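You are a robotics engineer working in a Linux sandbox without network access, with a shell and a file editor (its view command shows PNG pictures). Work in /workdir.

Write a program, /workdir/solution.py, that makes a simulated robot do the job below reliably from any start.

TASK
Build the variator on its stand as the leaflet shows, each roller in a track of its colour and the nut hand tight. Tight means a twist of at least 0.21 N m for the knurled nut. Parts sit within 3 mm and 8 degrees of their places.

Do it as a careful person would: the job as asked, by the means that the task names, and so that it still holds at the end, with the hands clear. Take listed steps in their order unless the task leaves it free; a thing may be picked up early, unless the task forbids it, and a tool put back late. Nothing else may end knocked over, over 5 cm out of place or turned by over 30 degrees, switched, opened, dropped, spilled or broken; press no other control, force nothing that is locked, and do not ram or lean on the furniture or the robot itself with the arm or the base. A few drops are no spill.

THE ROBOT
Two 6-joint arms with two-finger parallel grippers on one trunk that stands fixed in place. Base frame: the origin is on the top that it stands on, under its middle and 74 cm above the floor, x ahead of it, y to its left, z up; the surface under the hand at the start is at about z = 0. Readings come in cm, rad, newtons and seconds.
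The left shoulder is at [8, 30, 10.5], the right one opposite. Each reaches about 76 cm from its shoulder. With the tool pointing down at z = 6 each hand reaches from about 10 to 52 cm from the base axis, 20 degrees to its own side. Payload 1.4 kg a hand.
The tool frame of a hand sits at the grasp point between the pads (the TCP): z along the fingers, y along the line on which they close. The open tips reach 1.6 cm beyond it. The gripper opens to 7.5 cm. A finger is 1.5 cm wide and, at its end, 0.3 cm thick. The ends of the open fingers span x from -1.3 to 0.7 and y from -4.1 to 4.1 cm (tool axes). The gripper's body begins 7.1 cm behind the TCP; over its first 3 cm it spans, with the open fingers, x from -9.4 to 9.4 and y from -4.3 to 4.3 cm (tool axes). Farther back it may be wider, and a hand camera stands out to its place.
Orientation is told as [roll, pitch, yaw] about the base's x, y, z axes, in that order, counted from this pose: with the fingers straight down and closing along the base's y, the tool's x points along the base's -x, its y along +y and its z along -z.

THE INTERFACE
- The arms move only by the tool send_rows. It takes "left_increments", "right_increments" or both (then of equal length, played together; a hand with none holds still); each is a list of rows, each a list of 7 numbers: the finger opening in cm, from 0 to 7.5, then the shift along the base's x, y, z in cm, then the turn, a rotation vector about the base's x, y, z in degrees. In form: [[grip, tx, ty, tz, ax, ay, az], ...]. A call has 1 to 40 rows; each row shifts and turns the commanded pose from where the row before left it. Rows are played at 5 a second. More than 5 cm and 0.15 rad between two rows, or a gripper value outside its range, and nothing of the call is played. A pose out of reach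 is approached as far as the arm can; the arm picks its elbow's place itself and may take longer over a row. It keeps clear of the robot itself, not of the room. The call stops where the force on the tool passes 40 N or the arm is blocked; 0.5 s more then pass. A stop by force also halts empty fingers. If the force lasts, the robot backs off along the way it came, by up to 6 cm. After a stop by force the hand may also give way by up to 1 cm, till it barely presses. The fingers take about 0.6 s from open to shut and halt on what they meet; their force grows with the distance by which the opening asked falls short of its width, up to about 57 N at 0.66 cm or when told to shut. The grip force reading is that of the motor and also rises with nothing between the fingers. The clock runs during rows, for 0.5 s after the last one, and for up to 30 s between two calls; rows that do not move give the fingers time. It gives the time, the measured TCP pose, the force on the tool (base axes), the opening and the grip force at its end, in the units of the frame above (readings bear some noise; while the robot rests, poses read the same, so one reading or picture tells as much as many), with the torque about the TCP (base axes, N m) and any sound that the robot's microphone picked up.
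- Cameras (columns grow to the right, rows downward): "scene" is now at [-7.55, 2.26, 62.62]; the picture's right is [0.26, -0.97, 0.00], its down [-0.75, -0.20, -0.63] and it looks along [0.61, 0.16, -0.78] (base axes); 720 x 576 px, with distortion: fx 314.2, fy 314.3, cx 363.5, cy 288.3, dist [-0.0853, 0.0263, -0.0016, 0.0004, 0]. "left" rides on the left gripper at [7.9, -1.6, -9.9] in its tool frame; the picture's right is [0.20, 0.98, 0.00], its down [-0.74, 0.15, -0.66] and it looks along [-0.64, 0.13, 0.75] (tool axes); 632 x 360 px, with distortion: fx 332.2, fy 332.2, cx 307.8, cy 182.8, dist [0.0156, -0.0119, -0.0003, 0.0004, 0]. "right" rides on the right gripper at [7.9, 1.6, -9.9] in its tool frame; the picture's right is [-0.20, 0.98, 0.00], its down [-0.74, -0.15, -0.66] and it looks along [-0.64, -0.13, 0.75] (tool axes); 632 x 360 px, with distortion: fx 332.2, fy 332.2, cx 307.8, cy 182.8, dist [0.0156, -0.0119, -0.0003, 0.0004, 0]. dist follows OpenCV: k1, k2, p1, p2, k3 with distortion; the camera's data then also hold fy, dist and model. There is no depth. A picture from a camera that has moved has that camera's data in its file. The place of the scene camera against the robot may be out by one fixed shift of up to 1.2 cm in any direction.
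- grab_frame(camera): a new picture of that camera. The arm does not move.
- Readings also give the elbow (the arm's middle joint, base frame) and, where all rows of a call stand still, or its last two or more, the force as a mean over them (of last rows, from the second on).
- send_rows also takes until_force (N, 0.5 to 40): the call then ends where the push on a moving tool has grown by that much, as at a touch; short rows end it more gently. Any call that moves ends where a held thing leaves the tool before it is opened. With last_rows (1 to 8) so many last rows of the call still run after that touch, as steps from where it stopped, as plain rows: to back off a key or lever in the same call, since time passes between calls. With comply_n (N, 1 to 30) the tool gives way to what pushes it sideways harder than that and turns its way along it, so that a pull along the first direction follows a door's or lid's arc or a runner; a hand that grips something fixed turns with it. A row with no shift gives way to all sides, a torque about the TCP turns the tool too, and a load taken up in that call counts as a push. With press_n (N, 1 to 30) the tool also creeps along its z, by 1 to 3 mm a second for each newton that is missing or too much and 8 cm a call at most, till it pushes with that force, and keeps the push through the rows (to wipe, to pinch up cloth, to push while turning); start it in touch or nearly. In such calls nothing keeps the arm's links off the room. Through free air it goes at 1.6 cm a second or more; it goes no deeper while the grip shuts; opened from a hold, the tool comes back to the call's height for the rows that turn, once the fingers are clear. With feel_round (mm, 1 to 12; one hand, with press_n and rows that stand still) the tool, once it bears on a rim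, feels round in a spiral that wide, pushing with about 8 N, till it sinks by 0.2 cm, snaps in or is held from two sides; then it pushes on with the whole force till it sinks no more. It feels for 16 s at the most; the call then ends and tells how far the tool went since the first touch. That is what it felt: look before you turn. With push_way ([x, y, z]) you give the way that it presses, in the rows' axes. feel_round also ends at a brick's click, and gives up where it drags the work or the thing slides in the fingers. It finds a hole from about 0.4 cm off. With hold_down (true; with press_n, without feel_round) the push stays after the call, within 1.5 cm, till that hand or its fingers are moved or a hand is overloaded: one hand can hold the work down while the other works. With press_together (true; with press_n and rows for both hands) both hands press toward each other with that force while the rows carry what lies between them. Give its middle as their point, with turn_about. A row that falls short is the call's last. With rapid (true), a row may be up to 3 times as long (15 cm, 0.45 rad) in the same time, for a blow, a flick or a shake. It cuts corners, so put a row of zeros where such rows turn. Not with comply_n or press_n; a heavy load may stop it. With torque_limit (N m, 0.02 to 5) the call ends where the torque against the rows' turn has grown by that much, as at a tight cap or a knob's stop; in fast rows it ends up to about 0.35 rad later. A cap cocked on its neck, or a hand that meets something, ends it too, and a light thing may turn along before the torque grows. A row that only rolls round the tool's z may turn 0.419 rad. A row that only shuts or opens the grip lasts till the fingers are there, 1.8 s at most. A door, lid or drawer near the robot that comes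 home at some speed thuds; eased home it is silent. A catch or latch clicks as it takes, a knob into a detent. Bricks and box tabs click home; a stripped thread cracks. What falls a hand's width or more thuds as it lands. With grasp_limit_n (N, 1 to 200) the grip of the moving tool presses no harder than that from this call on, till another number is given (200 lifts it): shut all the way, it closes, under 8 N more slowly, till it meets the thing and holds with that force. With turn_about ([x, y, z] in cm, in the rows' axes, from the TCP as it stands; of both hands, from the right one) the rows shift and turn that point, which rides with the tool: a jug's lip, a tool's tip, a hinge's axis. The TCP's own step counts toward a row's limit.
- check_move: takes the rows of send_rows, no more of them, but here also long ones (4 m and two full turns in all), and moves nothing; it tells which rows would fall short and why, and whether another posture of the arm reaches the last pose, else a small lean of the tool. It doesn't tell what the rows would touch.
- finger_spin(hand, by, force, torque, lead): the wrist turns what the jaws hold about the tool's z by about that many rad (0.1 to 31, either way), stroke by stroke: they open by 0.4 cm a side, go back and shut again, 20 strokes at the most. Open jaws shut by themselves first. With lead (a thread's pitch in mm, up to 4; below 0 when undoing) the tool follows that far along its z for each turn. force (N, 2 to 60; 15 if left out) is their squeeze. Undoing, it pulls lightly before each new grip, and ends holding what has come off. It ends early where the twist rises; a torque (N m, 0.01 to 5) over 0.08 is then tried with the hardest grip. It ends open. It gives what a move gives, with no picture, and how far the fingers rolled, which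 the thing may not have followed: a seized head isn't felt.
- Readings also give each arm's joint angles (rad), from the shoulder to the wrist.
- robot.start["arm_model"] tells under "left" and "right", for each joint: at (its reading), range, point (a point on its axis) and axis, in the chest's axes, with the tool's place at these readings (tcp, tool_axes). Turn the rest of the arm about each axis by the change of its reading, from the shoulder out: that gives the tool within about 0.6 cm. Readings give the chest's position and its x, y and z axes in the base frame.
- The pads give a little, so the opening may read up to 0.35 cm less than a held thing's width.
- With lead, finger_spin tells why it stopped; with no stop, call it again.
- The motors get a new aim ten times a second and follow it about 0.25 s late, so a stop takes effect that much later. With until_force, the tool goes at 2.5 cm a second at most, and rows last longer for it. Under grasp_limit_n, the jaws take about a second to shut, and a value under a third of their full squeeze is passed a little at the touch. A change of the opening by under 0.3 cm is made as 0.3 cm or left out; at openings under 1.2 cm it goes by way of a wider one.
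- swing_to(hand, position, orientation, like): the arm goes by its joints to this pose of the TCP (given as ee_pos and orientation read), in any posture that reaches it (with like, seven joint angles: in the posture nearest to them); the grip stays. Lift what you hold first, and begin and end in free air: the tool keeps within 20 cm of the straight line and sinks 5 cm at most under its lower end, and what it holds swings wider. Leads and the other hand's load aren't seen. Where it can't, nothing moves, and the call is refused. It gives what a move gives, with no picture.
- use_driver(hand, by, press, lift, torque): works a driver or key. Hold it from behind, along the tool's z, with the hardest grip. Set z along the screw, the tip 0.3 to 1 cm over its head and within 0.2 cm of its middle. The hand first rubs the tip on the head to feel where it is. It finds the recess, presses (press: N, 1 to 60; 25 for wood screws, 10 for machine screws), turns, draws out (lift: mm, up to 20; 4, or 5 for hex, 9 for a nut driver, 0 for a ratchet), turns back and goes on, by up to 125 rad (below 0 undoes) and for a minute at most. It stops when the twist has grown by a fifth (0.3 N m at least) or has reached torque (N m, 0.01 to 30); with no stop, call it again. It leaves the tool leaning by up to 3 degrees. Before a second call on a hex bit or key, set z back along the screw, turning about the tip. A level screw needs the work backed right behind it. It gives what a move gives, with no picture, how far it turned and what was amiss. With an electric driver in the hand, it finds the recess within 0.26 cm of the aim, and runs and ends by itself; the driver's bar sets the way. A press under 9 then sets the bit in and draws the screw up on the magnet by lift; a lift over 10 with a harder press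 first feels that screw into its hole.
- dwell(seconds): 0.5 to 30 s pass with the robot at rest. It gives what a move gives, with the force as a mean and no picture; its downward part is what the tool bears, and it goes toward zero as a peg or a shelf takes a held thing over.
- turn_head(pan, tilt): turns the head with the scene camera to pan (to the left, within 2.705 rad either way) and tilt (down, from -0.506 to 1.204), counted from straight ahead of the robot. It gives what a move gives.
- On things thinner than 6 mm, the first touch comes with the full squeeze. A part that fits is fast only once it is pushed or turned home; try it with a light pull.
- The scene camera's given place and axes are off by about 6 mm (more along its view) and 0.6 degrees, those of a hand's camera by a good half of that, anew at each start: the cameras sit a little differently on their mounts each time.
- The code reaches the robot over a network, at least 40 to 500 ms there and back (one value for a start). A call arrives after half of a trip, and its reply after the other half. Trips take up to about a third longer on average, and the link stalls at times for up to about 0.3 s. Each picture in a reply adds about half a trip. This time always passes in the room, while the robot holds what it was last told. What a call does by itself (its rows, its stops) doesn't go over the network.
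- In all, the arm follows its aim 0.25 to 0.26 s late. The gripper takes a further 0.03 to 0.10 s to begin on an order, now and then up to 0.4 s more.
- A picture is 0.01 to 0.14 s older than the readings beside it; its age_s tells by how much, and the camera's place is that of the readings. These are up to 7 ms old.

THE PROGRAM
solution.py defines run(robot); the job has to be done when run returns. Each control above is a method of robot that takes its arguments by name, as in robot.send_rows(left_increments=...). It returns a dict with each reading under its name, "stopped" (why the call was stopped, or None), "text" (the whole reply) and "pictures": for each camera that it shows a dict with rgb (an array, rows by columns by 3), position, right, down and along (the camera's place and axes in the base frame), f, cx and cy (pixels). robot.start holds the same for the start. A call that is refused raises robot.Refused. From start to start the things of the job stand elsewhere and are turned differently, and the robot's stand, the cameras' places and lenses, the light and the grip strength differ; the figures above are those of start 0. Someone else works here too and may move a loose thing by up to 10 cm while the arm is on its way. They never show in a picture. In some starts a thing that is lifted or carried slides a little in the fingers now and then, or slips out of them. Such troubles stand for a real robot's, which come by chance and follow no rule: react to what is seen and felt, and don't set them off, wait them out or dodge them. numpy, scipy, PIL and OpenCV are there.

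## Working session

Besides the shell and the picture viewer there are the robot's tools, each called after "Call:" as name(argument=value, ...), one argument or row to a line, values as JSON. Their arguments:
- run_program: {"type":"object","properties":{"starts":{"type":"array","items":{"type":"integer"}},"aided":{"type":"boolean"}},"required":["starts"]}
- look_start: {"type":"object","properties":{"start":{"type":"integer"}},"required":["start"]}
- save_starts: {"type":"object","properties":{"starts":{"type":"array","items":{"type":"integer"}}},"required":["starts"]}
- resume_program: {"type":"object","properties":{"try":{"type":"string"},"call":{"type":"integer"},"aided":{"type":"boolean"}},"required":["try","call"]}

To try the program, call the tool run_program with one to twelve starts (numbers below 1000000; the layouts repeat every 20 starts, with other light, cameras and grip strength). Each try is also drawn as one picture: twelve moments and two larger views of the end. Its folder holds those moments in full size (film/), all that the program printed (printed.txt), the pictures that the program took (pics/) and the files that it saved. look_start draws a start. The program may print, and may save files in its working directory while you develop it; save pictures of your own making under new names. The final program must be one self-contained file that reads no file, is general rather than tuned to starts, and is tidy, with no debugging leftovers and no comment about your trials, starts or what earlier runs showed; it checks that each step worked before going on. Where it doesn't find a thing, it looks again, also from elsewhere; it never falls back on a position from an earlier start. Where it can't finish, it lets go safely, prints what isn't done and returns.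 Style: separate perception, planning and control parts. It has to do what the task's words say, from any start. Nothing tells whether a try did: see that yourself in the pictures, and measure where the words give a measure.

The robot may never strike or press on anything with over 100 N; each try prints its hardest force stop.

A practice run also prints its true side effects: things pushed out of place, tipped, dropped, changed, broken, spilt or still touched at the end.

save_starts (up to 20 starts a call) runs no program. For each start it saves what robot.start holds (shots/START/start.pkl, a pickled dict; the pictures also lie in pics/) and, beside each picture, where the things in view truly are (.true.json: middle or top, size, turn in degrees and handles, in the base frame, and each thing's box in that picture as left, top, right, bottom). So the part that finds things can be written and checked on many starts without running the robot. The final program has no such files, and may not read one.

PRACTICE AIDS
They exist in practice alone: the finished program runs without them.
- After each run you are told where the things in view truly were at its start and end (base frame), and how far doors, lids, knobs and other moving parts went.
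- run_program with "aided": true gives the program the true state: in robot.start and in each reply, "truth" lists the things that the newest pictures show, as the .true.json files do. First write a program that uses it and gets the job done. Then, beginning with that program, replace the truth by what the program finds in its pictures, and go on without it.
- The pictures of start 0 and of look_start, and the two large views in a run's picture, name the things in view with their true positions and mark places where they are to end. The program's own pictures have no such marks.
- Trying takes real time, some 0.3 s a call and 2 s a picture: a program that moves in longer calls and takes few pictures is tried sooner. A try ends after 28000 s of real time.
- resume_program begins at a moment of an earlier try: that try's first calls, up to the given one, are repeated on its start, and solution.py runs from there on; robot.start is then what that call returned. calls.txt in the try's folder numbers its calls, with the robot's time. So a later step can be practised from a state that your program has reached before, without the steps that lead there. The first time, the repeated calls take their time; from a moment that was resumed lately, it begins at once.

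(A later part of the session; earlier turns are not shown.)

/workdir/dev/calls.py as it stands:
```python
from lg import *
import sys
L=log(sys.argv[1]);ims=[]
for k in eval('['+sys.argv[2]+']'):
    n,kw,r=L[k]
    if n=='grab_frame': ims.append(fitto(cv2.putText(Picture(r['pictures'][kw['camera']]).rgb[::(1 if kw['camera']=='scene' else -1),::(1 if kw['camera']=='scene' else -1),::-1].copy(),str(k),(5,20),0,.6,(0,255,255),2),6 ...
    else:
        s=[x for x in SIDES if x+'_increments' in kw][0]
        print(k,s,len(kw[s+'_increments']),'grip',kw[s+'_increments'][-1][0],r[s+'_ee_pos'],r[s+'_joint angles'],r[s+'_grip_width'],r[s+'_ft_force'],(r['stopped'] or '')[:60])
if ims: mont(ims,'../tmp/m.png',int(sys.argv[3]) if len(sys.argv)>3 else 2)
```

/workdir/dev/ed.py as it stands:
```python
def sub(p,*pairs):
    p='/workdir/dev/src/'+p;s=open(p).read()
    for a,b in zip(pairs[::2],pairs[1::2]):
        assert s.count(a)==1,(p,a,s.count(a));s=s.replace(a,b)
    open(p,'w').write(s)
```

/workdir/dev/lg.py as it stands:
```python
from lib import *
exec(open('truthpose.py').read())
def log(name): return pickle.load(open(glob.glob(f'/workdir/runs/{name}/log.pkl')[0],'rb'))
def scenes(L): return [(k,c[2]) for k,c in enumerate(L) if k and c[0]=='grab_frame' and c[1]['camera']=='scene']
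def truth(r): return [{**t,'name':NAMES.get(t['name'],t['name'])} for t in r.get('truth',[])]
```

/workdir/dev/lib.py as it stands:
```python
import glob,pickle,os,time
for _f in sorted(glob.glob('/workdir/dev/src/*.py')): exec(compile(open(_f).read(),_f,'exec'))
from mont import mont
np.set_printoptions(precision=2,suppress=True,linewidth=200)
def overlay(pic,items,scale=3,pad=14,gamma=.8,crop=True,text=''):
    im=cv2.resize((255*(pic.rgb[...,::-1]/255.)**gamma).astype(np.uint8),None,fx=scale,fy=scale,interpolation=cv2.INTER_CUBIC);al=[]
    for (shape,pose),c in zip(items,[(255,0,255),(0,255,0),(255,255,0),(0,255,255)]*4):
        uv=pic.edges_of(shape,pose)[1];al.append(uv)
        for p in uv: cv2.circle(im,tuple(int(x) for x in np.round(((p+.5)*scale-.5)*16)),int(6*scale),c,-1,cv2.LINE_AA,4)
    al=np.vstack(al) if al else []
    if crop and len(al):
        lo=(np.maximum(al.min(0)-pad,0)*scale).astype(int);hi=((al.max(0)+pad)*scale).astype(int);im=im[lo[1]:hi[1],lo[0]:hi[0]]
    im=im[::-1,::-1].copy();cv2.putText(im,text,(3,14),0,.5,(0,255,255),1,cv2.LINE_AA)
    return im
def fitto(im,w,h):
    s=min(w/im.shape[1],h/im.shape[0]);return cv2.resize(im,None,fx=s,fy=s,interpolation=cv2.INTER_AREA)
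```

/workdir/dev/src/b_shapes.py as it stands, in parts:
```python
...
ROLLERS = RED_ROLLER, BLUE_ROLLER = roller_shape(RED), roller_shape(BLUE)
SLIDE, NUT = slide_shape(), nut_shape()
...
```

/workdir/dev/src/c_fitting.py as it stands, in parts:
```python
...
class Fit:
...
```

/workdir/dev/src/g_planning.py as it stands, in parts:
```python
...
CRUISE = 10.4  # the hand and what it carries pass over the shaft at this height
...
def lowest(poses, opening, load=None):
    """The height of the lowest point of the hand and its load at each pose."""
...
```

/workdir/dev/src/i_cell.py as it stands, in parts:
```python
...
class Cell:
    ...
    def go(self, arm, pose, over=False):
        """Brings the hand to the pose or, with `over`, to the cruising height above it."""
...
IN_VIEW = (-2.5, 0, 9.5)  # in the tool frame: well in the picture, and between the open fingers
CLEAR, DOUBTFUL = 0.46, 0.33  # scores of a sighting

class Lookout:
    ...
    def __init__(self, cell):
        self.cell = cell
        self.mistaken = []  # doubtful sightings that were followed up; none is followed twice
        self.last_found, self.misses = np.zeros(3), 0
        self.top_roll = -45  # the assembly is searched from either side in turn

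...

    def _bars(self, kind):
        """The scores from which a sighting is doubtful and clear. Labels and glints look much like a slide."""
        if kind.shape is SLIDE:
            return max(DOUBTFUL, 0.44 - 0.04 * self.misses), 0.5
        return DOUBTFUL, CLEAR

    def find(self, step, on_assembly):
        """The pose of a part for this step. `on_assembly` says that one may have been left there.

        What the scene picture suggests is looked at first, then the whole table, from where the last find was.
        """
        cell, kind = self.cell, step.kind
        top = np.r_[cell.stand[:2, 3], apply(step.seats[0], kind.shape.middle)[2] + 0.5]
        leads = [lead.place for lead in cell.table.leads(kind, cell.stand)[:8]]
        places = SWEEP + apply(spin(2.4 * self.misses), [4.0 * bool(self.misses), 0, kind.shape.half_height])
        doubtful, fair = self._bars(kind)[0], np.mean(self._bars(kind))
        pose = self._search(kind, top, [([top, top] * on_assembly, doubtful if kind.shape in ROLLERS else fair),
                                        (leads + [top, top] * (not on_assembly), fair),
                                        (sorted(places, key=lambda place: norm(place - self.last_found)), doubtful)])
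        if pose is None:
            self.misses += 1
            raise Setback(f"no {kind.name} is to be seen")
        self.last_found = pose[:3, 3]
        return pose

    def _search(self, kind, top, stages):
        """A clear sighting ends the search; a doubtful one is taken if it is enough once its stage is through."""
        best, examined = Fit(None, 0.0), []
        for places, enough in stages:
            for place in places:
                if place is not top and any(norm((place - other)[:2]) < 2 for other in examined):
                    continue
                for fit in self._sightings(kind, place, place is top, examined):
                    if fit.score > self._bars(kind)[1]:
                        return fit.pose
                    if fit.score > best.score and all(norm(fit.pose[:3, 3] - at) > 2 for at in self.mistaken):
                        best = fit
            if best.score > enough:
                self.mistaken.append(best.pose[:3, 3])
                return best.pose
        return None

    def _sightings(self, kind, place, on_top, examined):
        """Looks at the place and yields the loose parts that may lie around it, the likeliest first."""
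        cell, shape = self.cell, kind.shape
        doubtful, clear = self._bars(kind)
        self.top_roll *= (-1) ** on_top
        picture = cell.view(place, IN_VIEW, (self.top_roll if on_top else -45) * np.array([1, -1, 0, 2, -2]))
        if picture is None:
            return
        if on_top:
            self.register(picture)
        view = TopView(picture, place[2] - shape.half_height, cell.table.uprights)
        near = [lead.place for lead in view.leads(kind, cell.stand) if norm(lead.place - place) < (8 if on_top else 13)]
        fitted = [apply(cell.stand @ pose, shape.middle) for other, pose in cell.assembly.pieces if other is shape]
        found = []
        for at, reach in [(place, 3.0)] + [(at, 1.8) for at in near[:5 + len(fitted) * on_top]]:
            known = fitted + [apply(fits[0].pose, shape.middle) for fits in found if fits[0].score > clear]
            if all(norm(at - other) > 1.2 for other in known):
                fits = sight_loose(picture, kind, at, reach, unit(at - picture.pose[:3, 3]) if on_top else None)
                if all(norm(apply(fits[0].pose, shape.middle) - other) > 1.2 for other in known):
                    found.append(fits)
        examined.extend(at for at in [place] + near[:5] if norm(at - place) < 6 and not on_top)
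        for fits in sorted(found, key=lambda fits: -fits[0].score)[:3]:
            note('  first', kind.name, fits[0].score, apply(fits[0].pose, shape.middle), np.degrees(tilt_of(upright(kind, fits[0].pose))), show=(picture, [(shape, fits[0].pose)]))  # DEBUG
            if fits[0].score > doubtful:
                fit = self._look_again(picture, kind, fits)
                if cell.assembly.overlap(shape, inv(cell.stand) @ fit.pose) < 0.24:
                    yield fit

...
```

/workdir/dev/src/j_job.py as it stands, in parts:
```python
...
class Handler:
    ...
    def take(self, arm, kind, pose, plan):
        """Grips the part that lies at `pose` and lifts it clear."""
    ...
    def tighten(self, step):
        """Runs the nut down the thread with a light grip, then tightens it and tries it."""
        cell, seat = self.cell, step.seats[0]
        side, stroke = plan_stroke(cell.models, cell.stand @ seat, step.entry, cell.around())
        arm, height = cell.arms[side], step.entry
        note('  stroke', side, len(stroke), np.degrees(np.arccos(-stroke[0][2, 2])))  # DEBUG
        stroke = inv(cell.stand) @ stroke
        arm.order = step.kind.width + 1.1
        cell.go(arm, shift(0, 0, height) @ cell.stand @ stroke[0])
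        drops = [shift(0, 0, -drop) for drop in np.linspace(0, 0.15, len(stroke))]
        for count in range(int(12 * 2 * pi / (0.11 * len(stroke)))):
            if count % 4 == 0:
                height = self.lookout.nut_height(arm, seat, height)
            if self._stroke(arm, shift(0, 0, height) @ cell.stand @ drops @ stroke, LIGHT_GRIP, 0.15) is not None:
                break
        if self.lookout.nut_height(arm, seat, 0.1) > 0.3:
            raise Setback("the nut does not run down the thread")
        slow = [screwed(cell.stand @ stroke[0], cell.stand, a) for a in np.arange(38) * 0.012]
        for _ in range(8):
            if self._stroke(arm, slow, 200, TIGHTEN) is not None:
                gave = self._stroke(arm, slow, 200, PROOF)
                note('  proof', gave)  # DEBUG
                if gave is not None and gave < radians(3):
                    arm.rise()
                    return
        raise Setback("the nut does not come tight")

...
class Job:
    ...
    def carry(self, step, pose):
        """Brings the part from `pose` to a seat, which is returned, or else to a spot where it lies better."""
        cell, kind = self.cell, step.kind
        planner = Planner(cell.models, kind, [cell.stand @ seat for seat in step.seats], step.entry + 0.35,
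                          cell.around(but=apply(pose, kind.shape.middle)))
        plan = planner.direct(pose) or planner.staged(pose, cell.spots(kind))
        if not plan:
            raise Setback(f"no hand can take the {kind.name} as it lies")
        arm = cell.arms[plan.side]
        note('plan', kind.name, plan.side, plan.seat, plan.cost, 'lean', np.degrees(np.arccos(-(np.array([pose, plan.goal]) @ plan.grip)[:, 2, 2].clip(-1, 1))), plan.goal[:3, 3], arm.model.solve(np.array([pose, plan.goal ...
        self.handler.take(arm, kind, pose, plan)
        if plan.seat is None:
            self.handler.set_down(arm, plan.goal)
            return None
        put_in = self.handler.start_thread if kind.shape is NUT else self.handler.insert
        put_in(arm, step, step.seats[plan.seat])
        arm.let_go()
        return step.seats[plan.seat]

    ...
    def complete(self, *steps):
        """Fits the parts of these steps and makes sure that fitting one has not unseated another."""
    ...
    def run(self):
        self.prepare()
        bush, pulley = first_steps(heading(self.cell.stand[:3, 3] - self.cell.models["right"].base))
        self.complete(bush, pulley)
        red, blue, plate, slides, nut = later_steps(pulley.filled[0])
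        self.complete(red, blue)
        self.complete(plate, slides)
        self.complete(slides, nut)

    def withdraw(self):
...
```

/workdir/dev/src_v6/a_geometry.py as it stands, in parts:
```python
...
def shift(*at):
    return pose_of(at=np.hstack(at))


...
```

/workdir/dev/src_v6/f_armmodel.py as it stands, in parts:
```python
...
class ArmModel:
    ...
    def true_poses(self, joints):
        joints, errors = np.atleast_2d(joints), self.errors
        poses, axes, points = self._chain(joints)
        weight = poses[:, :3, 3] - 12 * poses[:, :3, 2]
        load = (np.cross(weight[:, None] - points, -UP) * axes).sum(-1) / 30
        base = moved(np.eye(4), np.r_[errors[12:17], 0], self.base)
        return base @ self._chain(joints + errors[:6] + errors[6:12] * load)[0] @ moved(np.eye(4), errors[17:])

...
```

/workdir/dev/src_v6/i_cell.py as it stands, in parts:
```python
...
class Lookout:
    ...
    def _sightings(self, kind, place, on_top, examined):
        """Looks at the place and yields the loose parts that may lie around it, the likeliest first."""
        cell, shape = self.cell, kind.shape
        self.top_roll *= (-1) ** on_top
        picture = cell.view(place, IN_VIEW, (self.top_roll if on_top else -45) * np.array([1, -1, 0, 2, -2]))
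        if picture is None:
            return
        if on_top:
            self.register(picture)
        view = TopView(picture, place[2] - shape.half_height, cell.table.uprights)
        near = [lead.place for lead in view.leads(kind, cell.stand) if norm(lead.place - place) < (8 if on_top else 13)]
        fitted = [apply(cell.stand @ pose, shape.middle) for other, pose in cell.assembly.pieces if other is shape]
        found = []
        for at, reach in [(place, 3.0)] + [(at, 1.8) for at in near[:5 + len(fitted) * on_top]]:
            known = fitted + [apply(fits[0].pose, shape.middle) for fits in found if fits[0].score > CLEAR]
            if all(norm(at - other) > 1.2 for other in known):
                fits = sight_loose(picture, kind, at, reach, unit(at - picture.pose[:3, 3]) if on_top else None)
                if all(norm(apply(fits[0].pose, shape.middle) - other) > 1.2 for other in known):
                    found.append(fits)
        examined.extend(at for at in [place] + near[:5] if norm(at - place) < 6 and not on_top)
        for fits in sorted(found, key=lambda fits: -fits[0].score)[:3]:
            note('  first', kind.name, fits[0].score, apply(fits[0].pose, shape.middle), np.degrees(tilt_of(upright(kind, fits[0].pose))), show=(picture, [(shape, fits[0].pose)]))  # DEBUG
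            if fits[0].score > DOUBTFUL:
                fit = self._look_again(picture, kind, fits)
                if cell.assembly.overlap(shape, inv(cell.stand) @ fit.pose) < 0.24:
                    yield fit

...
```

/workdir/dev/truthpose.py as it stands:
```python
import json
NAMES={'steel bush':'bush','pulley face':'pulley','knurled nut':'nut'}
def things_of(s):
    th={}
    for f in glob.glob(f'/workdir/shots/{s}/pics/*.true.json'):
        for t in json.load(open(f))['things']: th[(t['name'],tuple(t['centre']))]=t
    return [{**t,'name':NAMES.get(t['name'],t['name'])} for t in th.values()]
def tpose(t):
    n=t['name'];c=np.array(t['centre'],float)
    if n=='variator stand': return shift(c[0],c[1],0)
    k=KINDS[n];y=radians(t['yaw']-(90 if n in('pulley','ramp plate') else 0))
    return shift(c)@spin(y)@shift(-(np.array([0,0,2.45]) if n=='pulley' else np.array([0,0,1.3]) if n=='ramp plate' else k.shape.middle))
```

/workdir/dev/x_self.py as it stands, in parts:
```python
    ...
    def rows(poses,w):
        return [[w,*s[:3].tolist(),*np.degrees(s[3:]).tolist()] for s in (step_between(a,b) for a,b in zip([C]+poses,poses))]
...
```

View /workdir/tmp/m.png

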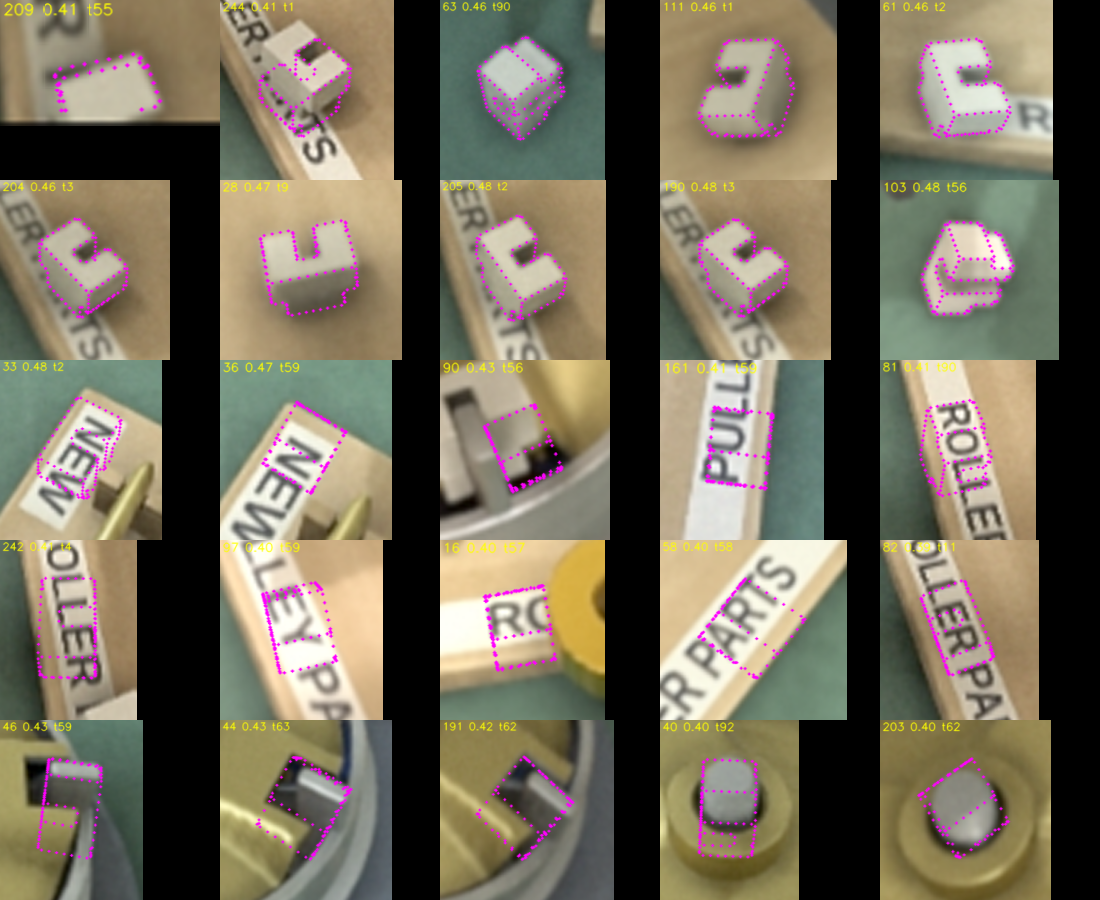

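```bash
cd /workdir/dev; cat > /tmp/e.py <<'E'
from ed import sub
sub('i_cell.py',
'''    def _bars(self, kind):
        """The scores from which a sighting is doubtful and clear. Labels and glints look much like a slide."""
        if kind.shape is SLIDE:
            return max(DOUBTFUL, 0.44 - 0.04 * self.misses), 0.5
        return DOUBTFUL, CLEAR

''','',
'''CLEAR, DOUBTFUL = 0.46, 0.33''','''CLEAR, FAIR, DOUBTFUL = 0.46, 0.4, 0.33''',
'''        self.mistaken = []  # doubtful sightings that were followed up; none is followed twice
''','''        self.followed = []  # the places of sightings that have not led to a part in the hand
''',
'''        doubtful, fair = self._bars(kind)[0], np.mean(self._bars(kind))
        pose = self._search(kind, top, [([top, top] * on_assembly, doubtful if kind.shape in ROLLERS else fair),
                                        (leads + [top, top] * (not on_assembly), fair),
                                        (sorted(places, key=lambda place: norm(place - self.last_found)), doubtful)])
''','''        pose = self._search(kind, top, [([top, top] * on_assembly, DOUBTFUL if kind.shape in ROLLERS else FAIR),
                                        (leads + [top, top] * (not on_assembly), FAIR),
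                                        (sorted(places, key=lambda place: norm(place - self.last_found)), DOUBTFUL)])
''',
'''        self.last_found = pose[:3, 3]
''','''        self.last_found = pose[:3, 3]
        self.followed.append(self.last_found)
''',
'''                    if fit.score > self._bars(kind)[1]:
                        return fit.pose
                    if fit.score > best.score and all(norm(fit.pose[:3, 3] - at) > 2 for at in self.mistaken):
                        best = fit
            if best.score > enough:
                self.mistaken.append(best.pose[:3, 3])
                return best.pose
        return None
''','''                    best = max(best, self._discounted(fit), key=lambda fit: fit.score)
                    if best.score > CLEAR:
                        return best.pose
            if best.score > enough:
                return best.pose
        return None

    def _discounted(self, fit):
        """A doubtful sighting is followed up once, a clear one twice and after that only as a last resort."""
        tries = sum(norm(fit.pose[:3, 3] - at) < 1.5 for at in self.followed)
        if fit.score > CLEAR:
            return fit if tries < 2 else Fit(fit.pose, DOUBTFUL + 0.01)
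        return fit if tries < 1 else Fit(fit.pose, 0.0)
''',
'''        doubtful, clear = self._bars(kind)
        self.top_roll''','''        self.top_roll''',
'''fits[0].score > clear]''','''fits[0].score > CLEAR]''',
'''fits[0].score > doubtful:''','''fits[0].score > DOUBTFUL:''')
sub('j_job.py',
'''        self.handler.take(arm, kind, pose, plan)
''','''        self.handler.take(arm, kind, pose, plan)
        self.lookout.followed.pop()
''',
'''np.degrees(np.arccos(-stroke[0][2, 2])))''','''np.degrees(np.arccos(min(1, -stroke[0][2, 2]))))''')
E
PYTHONPATH=. python /tmp/e.py; python build.py; for r in 100 106 77 71 111; do echo == $r; grep -B4 -E "SETBACK" ../runs/022_start$r/notes.txt | grep -v EXTRA | sed -E 's/ +/ /g' | cut -c1-150 | awk '{a[NR]=$0} /SETBACK/ && !/slide piece/ {for(i=NR-3;i<=NR;i++) print a[i]}'; done
```

```text
2191 lines
== 100
[348] lower -0.45 [-0.11 0.14 0.17 -0.08 0.49 -0.36] [0.6, -0.8, 5.3]
[353] register 0.5 [-0.01 -0.02 -0.05 0.15 -0.02 0.04]
[353] confirm 0.5 [ 0.06 -0.02 0.03 0.5 -1.78 2.07] 0.1 #101 col 1.00
[353] SETBACK the ramp plate is not seen in its seat
[376] lower -0.45 [-0.12 0.09 0.23 -0.14 0.04 0.51] [1.0, -1.3, 4.8]
[381] register 0.5 [-0. -0.08 -0.01 0.17 -0.03 -0.26]
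[381] confirm 0.51 [ 0.07 -0.04 0.03 -0.02 -1.77 1.07] 0.12 #108 col 1.00
[381] SETBACK the ramp plate is not seen in its seat
== 106
[485] stroke left 25 0.0
[488] register 0.5 [-0.16 -0.17 -0.12 0.05 0.05 1.1 ]
[488] nut 0.6 [ 0.01 0.01 0.87 -0.19 0.29 -0. ] #135 col 1.00
[490] SETBACK the fingers missed the nut
[488] nut 0.6 [ 0.01 0.01 0.87 -0.19 0.29 -0. ] #135 col 1.00
[490] SETBACK the fingers missed the nut
[492] SHORT [0.69 0.14 1.66 1.25 1.56 1.34] ["left hand out of reach, approached as far as the arm can: row 1 (row 1: the arm can't take that pose fro
[492] SETBACK the left arm fell short
== 77
[269] twice blue roller 0.63 [ 39.49 -23.05 1.64] 0.0 1.08 #89 col 1.00
[269] plan blue roller right 0 1.97 lean [8. 7.9] [24.98 8.55 5.13] [ 0.19 0.32 1.8 0.89 1.57 0.21 1.17 0.59 1.23 1.29 1.4 -1.42]
[271] hover 0.06 [-0.48 -0.11 0.01 -0.52 0. -1.34] #90 col 0.32
[271] SETBACK the blue roller is not where it was
[286] twice blue roller 0.63 [ 31.06 -17.84 1.62] 10.68 74.25 #97 col 1.00
[286] plan blue roller left 0 1.64 lean [18.34 15.01] [24.92 8.51 5.12] [ 1.16 0.98 0.73 1.12 1.57 -0.74 0.89 -0.01 2.03 0.89 1.69 0.34]
[289] hover 0.59 [ 0.25 -0.52 0.07 0.03 2.22 10. ] #98 col 1.00
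[289] SETBACK the left arm cannot reach that far
== 71
[49] at grip [ 0.01 -0.06 0.07 -0.13 0.25 -0.31]
[50] shut 2.28 [-0.06 -0.06 -0.06 0.28 0.44 -0.26]
[51] STOPPED send_rows stopped in row 5 (left hand): the held thing left the tool; the commanded pose is now the measured one
[51] SETBACK the left arm stopped: stopped in row 5 (left hand): the held thing left the tool; the commanded pose is now the measured one
[328] twice ramp plate 0.65 [17.55 25.43 2.27] 0.0 68.51 #109 col 1.00
[328] plan ramp plate left 1 5.04 lean [8. 7.97] [22.65 -8.3 5.47] [ 0.33 -0.64 2.55 1.24 1.69 2. 1.22 0.62 1.11 1.23 1.49 -0.51]
[329] SHORT [ 0.33 -0.62 2.38 1.39 1.68 1.99] ["left hand out of reach, approached as far as the arm can: row 19 (row 19: the arm would meet the robot
[329] SETBACK the left arm fell short
== 111
[78] twice pulley 0.7 [38.75 -2.73 2.97] 0.0 93.19 #40 col 1.00
[78] plan pulley right 1 0.66 lean [15. 15.03] [22.51 -9.2 3.01] [ 0.7 0.54 1.47 0.89 1.58 0.13 0.9 -0.09 2.12 0.86 1.55 0.01]
[80] hover 0.3 [ 0.13 -0.03 -0.01 1.17 -0.12 -0.23] #41 col 0.43
[80] SETBACK the pulley is not where it was
[90] twice pulley 0.7 [38.74 -2.83 3.08] 1.33 93.07 #46 col 1.00
[90] plan pulley right 1 0.66 lean [15.89 15.07] [22.57 -9.28 2.98] [ 0.69 0.52 1.5 0.87 1.56 0.12 0.9 -0.09 2.12 0.86 1.55 0.01]
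[92] hover 0.29 [ 0.12 0.1 -0.11 -0.05 -0.04 0.01] #47 col 0.43
[92] SETBACK the pulley is not where it was
[321] twice ramp plate 0.67 [17.49 24.59 2.26] 0.0 68.45 #107 col 1.00
[321] plan ramp plate left 0 4.19 lean [8. 8.] [22.54 -9.16 5.49] [ 0.62 -0.64 2.55 1.22 1.42 -1.9 1.22 0.61 1.12 1.23 1.49 -0.54]
[322] SHORT [ 0.62 -0.63 2.39 1.37 1.42 -1.9 ] ["left hand out of reach, approached as far as the arm can: row 38 (row 38: the arm would meet the robo
[322] SETBACK the left arm fell short
```

```bash
cd /workdir/dev; python calls.py 022_start106 "486,487,489,490,491,492,493,494" | cut -c1-220; python - <<'E'
exec(open('lg.py').read())
L=log('022_start106')
for k in (489,490,491,492,493):
    print(k,L[k][0],{a:(np.round(b,2).tolist() if isinstance(b,list) and len(b)<4 else b if not isinstance(b,list) else len(b)) for a,b in L[k][1].items()},L[k][2]['time'],L[k][2]['left_finger_force'])
print(L[492][2]['text'][:600])
E
sed -n '/^\[49[0-9]\]/p;/^\[5[0-1][0-9]\]/p' ../runs/022_start106/notes.txt | grep -v EXTRA | cut -c1-130 | head -24
```

```text
486 right 26 grip 3.7699999999999996 [41.64, -29.94, 42.0] [-0.003, -0.593, 0.0, 2.096, -0.195, 1.564, 0.01] 3.76 [-0.6, 0.5, 0.2] 
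487 left 28 grip 4.300000000000001 [29.05, 5.33, 13.0] [0.682, 0.166, 0.0, 1.632, 1.22, 1.55, 1.319] 4.29 [1.7, 1.9, 8.1] 
489 left 4 grip 4.300000000000001 [28.88, 5.25, 12.95] [0.689, 0.152, 0.0, 1.649, 1.206, 1.557, 1.335] 4.29 [4.0, 1.7, 13.7] 
490 left 2 grip 0.0 [27.92, 6.04, 12.74] [0.691, 0.15, 0.0, 1.656, 1.25, 1.56, 1.335] 0.0 [1.6, 3.5, 13.1] 
491 left 3 grip 0.0 [27.81, 6.11, 12.74] [0.693, 0.143, 0.0, 1.665, 1.246, 1.56, 1.333] 0.0 [0.5, 3.6, 10.9] 
492 left 2 grip 0.7 [27.91, 6.08, 12.93] [0.695, 0.138, 0.0, 1.662, 1.246, 1.566, 1.339] 0.59 [1.0, -0.6, 1.0] 
493 left 27 grip 0.7 [39.92, 30.45, 39.66] [-0.019, -0.688, 0.0, 2.229, -0.236, 1.559, 0.0] 0.59 [1.1, 0.0, 0.4] 
489 send_rows {'left_increments': 4} 1181.5 0.1
490 send_rows {'left_increments': [[0.0, 0.0, 0.0, 0.0, 0.0, 0.0, 0.0], [0.0, 0.0, 0.0, 0.0, 0.0, 0.0, 0.0]], 'grasp_limit_n': 12} 1185.2 2.1
491 send_rows {'left_increments': [[0.0, -0.44, 0.37, 0.19, 0.54, 0.58, -0.34], [0.0, -0.32, 0.27, -0.03, 0.6, 0.66, -0.07], [0.0, -0.32, 0.27, -0.03, 0.6, 0.66, -0.07]]} 1186.5 1.5
492 send_rows {'left_increments': [[0.7, 0.0, 0.0, 0.0, 0.0, 0.0, 0.0], [0.7, 0.0, 0.0, 0.0, 0.0, 0.0, 0.0]], 'grasp_limit_n': 200} 1187.9 0.1
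493 send_rows {'left_increments': 27} 1194.0 0.0
time: 1187.9
left_ee_pos: [27.91, 6.08, 12.93]
left_orientation: [-0.094, -0.016, 0.646]
left_ft_force: [1.0, -0.6, 1.0]
left_mean force: [0.8, 0.01, 1.43]
left_torque: [0.0, 0.0, -0.02]
left_grip_width: 0.59
left_finger_force: 0.1
left_joint angles: [0.695, 0.138, 0.0, 1.662, 1.246, 1.566, 1.339]
left_elbow: [10.31, 26.4, 36.7]
left hand out of reach, approached as far as the arm can: row 1 (row 1: the arm can't take that pose from this posture; short by 0.0 cm and 0.087 rad)
right_ee_pos: [41.64, -29.95, 41.99]
right_orientation: [3.11, -1.307, -3.105]
right_ft_force: [0.8, 0.0, 0.5]
right_m
[490] SETBACK the fingers missed the nut
[492]    SHORT [0.69 0.14 1.66 1.25 1.56 1.34] ["left hand out of reach, approached as far as the arm can: row 1 (row 1: the arm c
[492] SETBACK the left arm fell short
[494] survey 0.5 0.5 [-0.3   0.11  0.64]
[496]     register 0.55 [ 0.15 -0.03  0.13  0.28 -0.03  0.12]
[496]   first nut 0.65 [29.88  7.76  9.84] 4.76 #136 col 1.00
[498]     register 0.53 [-0.03 -0.04  0.07  0.03 -0.08 -0.17]
[498]   twice nut 0.65 [29.78  7.73  9.98] 0.0 -0.1 #137 col 1.00
[498]   stroke left 26 0.0
[500]     register 0.5 [-0.03  0.17 -0.06 -0.14  0.15  0.22]
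[500]   nut 0.58 [-0.01  0.02  0.87 -0.15  0.26 -0.  ] #138 col 1.00
[503]     stroke False 157.01 [-0.25 -0.22  0.06] [-0.06, -0.05, 0.08]
[508]     stroke False 156.99 [-0.05 -0.08  0.14] [-0.09, -0.06, 0.04]
[513]     stroke False 156.88 [-0.   -0.06  0.13] [0.11, 0.09, 0.05]
[518]     stroke False 156.59 [-0.12 -0.13  0.1 ] [-0.03, 0.05, 0.03]
```

```bash
cd /workdir/dev; python calls.py 022_start106 "488,499,500,501" | cut -c1-220; python - <<'E'
exec(open('lg.py').read())
L=log('022_start106')
for k in (487,499):
    R=np.array(L[k][1]['left_increments']);
    j=max(i for i in range(1,k) if L[i][0]=='send_rows');print(L[j][2]['left_ee_pos'],L[j][2]['left_grip_width'])
    print((np.array(L[j][2]['left_ee_pos'])+R[:,1:4].cumsum(0))[-9:].round(1).tolist(), R[-9:,4:].round(1).tolist())
print([ (t['name'],t['centre']) for t in truth(L[488][2]) if 'nut' in t['name']])
E
sed -n '/^\[4[78][0-9]\]/p' ../runs/022_start106/notes.txt | grep -v EXTRA | cut -c1-130 | tail -12
```

```text
499 left 24 grip 4.300000000000001 [28.89, 5.18, 11.9] [0.702, 0.262, 0.0, 1.552, 1.25, 1.543, 0.993] 4.26 [0.0, -0.1, 0.5] 
501 left 3 grip 4.300000000000001 [28.37, 5.57, 11.61] [0.709, 0.234, 0.0, 1.597, 1.23, 1.552, 0.995] 4.26 [2.5, -0.3, 1.1] 
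[41.11, 30.26, 42.14] 7.49
[[33.1, 6.7, 14.8], [32.0, 6.3, 14.2], [31.2, 6.0, 13.7], [30.4, 5.7, 13.3], [29.7, 5.5, 13.0], [29.1, 5.3, 12.7], [28.5, 5.2, 12.4], [28.4, 5.2, 11.5], [28.4, 5.2, 11.5]] [[1.1, 3.9, 1.2], [1.2, 3.4, 1.1], [1.2, 2.8, 1.0], [1.2, 2.4, 0.9], [1.1, 2.0, 0.8], [1.1, 1.8, 0.7], [1.1, 1.7, 0.7], [0.1, 0.1, 0.0], [0.0, 0.0, 0.0]]
[26.9, 8.71, 19.53] 7.46
[[27.8, 6.2, 13.6], [28.0, 6.0, 13.3], [28.3, 5.8, 13.0], [28.5, 5.7, 12.8], [28.7, 5.5, 12.6], [28.8, 5.4, 12.4], [29.0, 5.3, 12.3], [29.0, 5.1, 11.6], [29.0, 5.1, 11.6]] [[-0.1, 0.7, 5.3], [-0.1, 0.6, 4.6], [-0.1, 0.5, 4.0], [-0.1, 0.4, 3.4], [-0.0, 0.4, 2.9], [-0.0, 0.3, 2.5], [-0.0, 0.3, 2.3], [-0.0, 0.0, -0.3], [0.0, 0.0, 0.0]]
[('nut', [28.5, 7.0, 9.9])]
[475]     held fits 0.49 0.5 [-0.    0.   -0.    0.07  0.14 -0.04] [-0.01 -0.   -0.08  0.07  3.84 -0.04]
[475]   held #133 col 1.00
[475]     register 0.49 [-0.07  0.19 -0.09  0.11  0.29 -0.54]
[477]     held fits 0.54 0.52 [ 0.06 -0.01 -0.07  0.07  0.48 -0.04] [-0.01 -0.01  0.02  0.05  0.04 -0.02]
[477]   held #134 col 1.00
[477]     register 0.5 [ 0.11 -0.06  0.01 -0.05 -0.01 -0.27]
[479]     settled [0. 0.] [ 0.01  0.03  0.05  0.1  -0.08  0.  ]
[480]     lower 0.25 [ 0.04 -0.02  0.89  0.49 -0.25 -0.15] [0.1, 1.5, 2.6]
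[482]   pull [ 0.04 -0.02  0.07 -0.74  0.47 -0.03] [-1.0, -2.2, -6.7]
[485]   stroke left 25 0.0
[488]     register 0.5 [-0.16 -0.17 -0.12  0.05  0.05  1.1 ]
[488]   nut 0.6 [ 0.01  0.01  0.87 -0.19  0.29 -0.  ] #135 col 1.00
```

View /workdir/tmp/m.png

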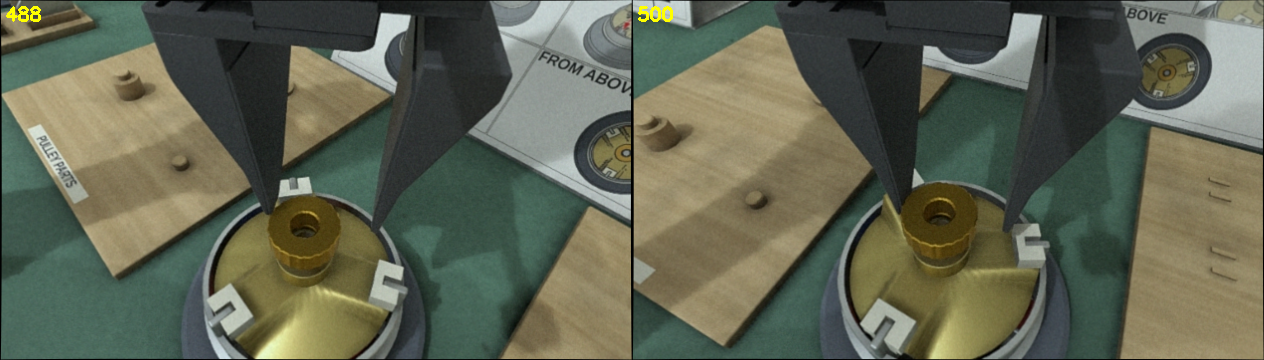

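```bash
cd /workdir/dev; grep -n "CRUISE" src/*.py; sed -n 1,45p src/f_armmodel.py
```

```text
src/g_planning.py:8:CRUISE = 10.4  # the hand and what it carries pass over the shaft at this height
src/g_planning.py:48:def viewpoint(model, target, sight, around, height=CRUISE - 0.6, roll=0.0, lean=0.1, sway=0.0):
src/g_planning.py:69:    while (missing := CRUISE - lowest(model.true_poses(rows[-1]), opening, load)[0]) > 0.2 and step[2] < 25:
src/g_planning.py:104:        short = max(CRUISE - 0.35 - lowest(poses, opening, load).min(), min(2, gaps[0], gaps[-1]) - 0.4 - min(gaps),


# ======================================================================================
# Planning: the arm's kinematics and their calibration
# ======================================================================================

DOWN = pose_of(np.diag([-1.0, 1.0, -1.0]))  # the tool pointing down, its camera on the -x side
MOVING = [0, 1, 3, 4, 5, 6]  # of the seven joint readings
ROOM = 0.04  # the joints keep this far from their limits
WRIST = 5.2  # the wrist's motors reach this far from their axes
HEAD_POST = np.array([(-2.5, 0, 0), (-2.5, 0, 60)])
HAND_BALLS = np.array([(7.6, -1.6, -12, 1.6), (-2.4, 0, -1, 4.3), (-0.7, 4.9, -6.2, 1.7), (-0.7, -4.9, -6.2, 1.7)])


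class ArmModel:
    """Turns joint readings into tool poses, both as the robot reads them and as they truly are."""

    # Errors: joint zeros (6), sag of the joints under load (6), the base (5), the hand (6).
    USUAL = np.r_[np.zeros(9), radians([0.6, 0.6]), np.zeros(12)]
    DOUBT = np.r_[radians([1.2] + [2.3] * 5), radians([0.01] + [0.5] * 4 + [0.1]),
                  [1.2, 1.2, 0.3], radians([0.8, 0.8]), [0.07] * 3, radians([0.25] * 3)]

    def __init__(self, start, side):
        model, chest = start["arm_model"][side], np.array(start["chest position"])
        self.axes = np.array(model["axis"], float)[MOVING]
        self.axes /= norm(self.axes, axis=1)[:, None]
        self.points = np.array(model["point"])[MOVING] + chest
        self.zero, self.limits = np.array(model["at"])[MOVING], np.array(model["range"])[MOVING]
        self.home = pose_of(Rotation.from_matrix(np.transpose(model["tool_axes"])).as_matrix(), model["tcp"] + chest)
        self.limits[0, 1], self.limits[2, 0] = 1.35, 0.45  # off the other arm, and with the elbow bent
        self.base = self.points[0] * [1, 1, 0]
        self.balls = HAND_BALLS * [1, np.sign(self.base[1]), 1, 1]  # around the hand: x, y, z and radius
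        self.barred = []  # postures that the robot would not take
        self.wall = -np.inf  # its y
        self.errors = self.USUAL.copy()

    def _chain(self, joints):
        """The tool poses, and each joint's axis and a point on it, for rows of joint angles."""
        total = np.tile(np.eye(4), (len(joints), 1, 1))
        axes, points = [], []
        for axis, point, angle in zip(self.axes, self.points, (joints - self.zero).T):
            axes.append(total[:, :3, :3] @ axis)
            points.append(total[:, :3, :3] @ point + total[:, :3, 3])
            link = np.tile(np.eye(4), (len(joints), 1, 1))
            link[:, :3, :3] = Rotation.from_rotvec(angle[:, None] * axis).as_matrix()
```

```bash
cd /workdir/dev; cat > /tmp/e.py <<'E'
from ed import sub
sub('g_planning.py',
'''CRUISE = 10.4  # the hand and what it carries pass over the shaft at this height
''','',
'''(missing := CRUISE - lowest(model.true_poses(rows[-1]), opening, load)[0]) > 0.2''','''(missing := model.cruise - lowest(model.true_poses(rows[-1]), opening, load)[0]) > 0.2''',
'''        short = max(CRUISE - 0.35 - lowest(poses, opening, load).min(), min(2, gaps[0], gaps[-1]) - 0.4 - min(gaps),
''','''        short = max(model.cruise - 0.35 - lowest(poses, opening, load).min(),
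                    min(2, gaps[0], gaps[-1]) - 0.4 - min(gaps),
''')
sub('f_armmodel.py',
'''ROOM = 0.04''','''CRUISE = 10.4  # the hand and what it carries pass over the shaft at this height
ROOM = 0.04''',
'''        self.wall = -np.inf  # its y
''','''        self.wall = -np.inf  # its y
        self.cruise = CRUISE
''')
sub('j_job.py',
'''        arm.order = step.kind.width + 1.1
        cell.go(arm, shift(0, 0, height) @ cell.stand @ stroke[0])
''','''        arm.order = step.kind.width + 2.4
        cell.go(arm, shift(0, 0, height) @ cell.stand @ stroke[0])
        arm.order = step.kind.width + 1.1
''',
'''        self.complete(slides, nut)
''','''        for model in self.cell.models.values():
            model.cruise = CRUISE + 1.5  # the nut stands above the shaft's end till it is run down
        self.complete(slides, nut)
''')
E
PYTHONPATH=. python /tmp/e.py; python build.py
```

```text
2196 lines
```

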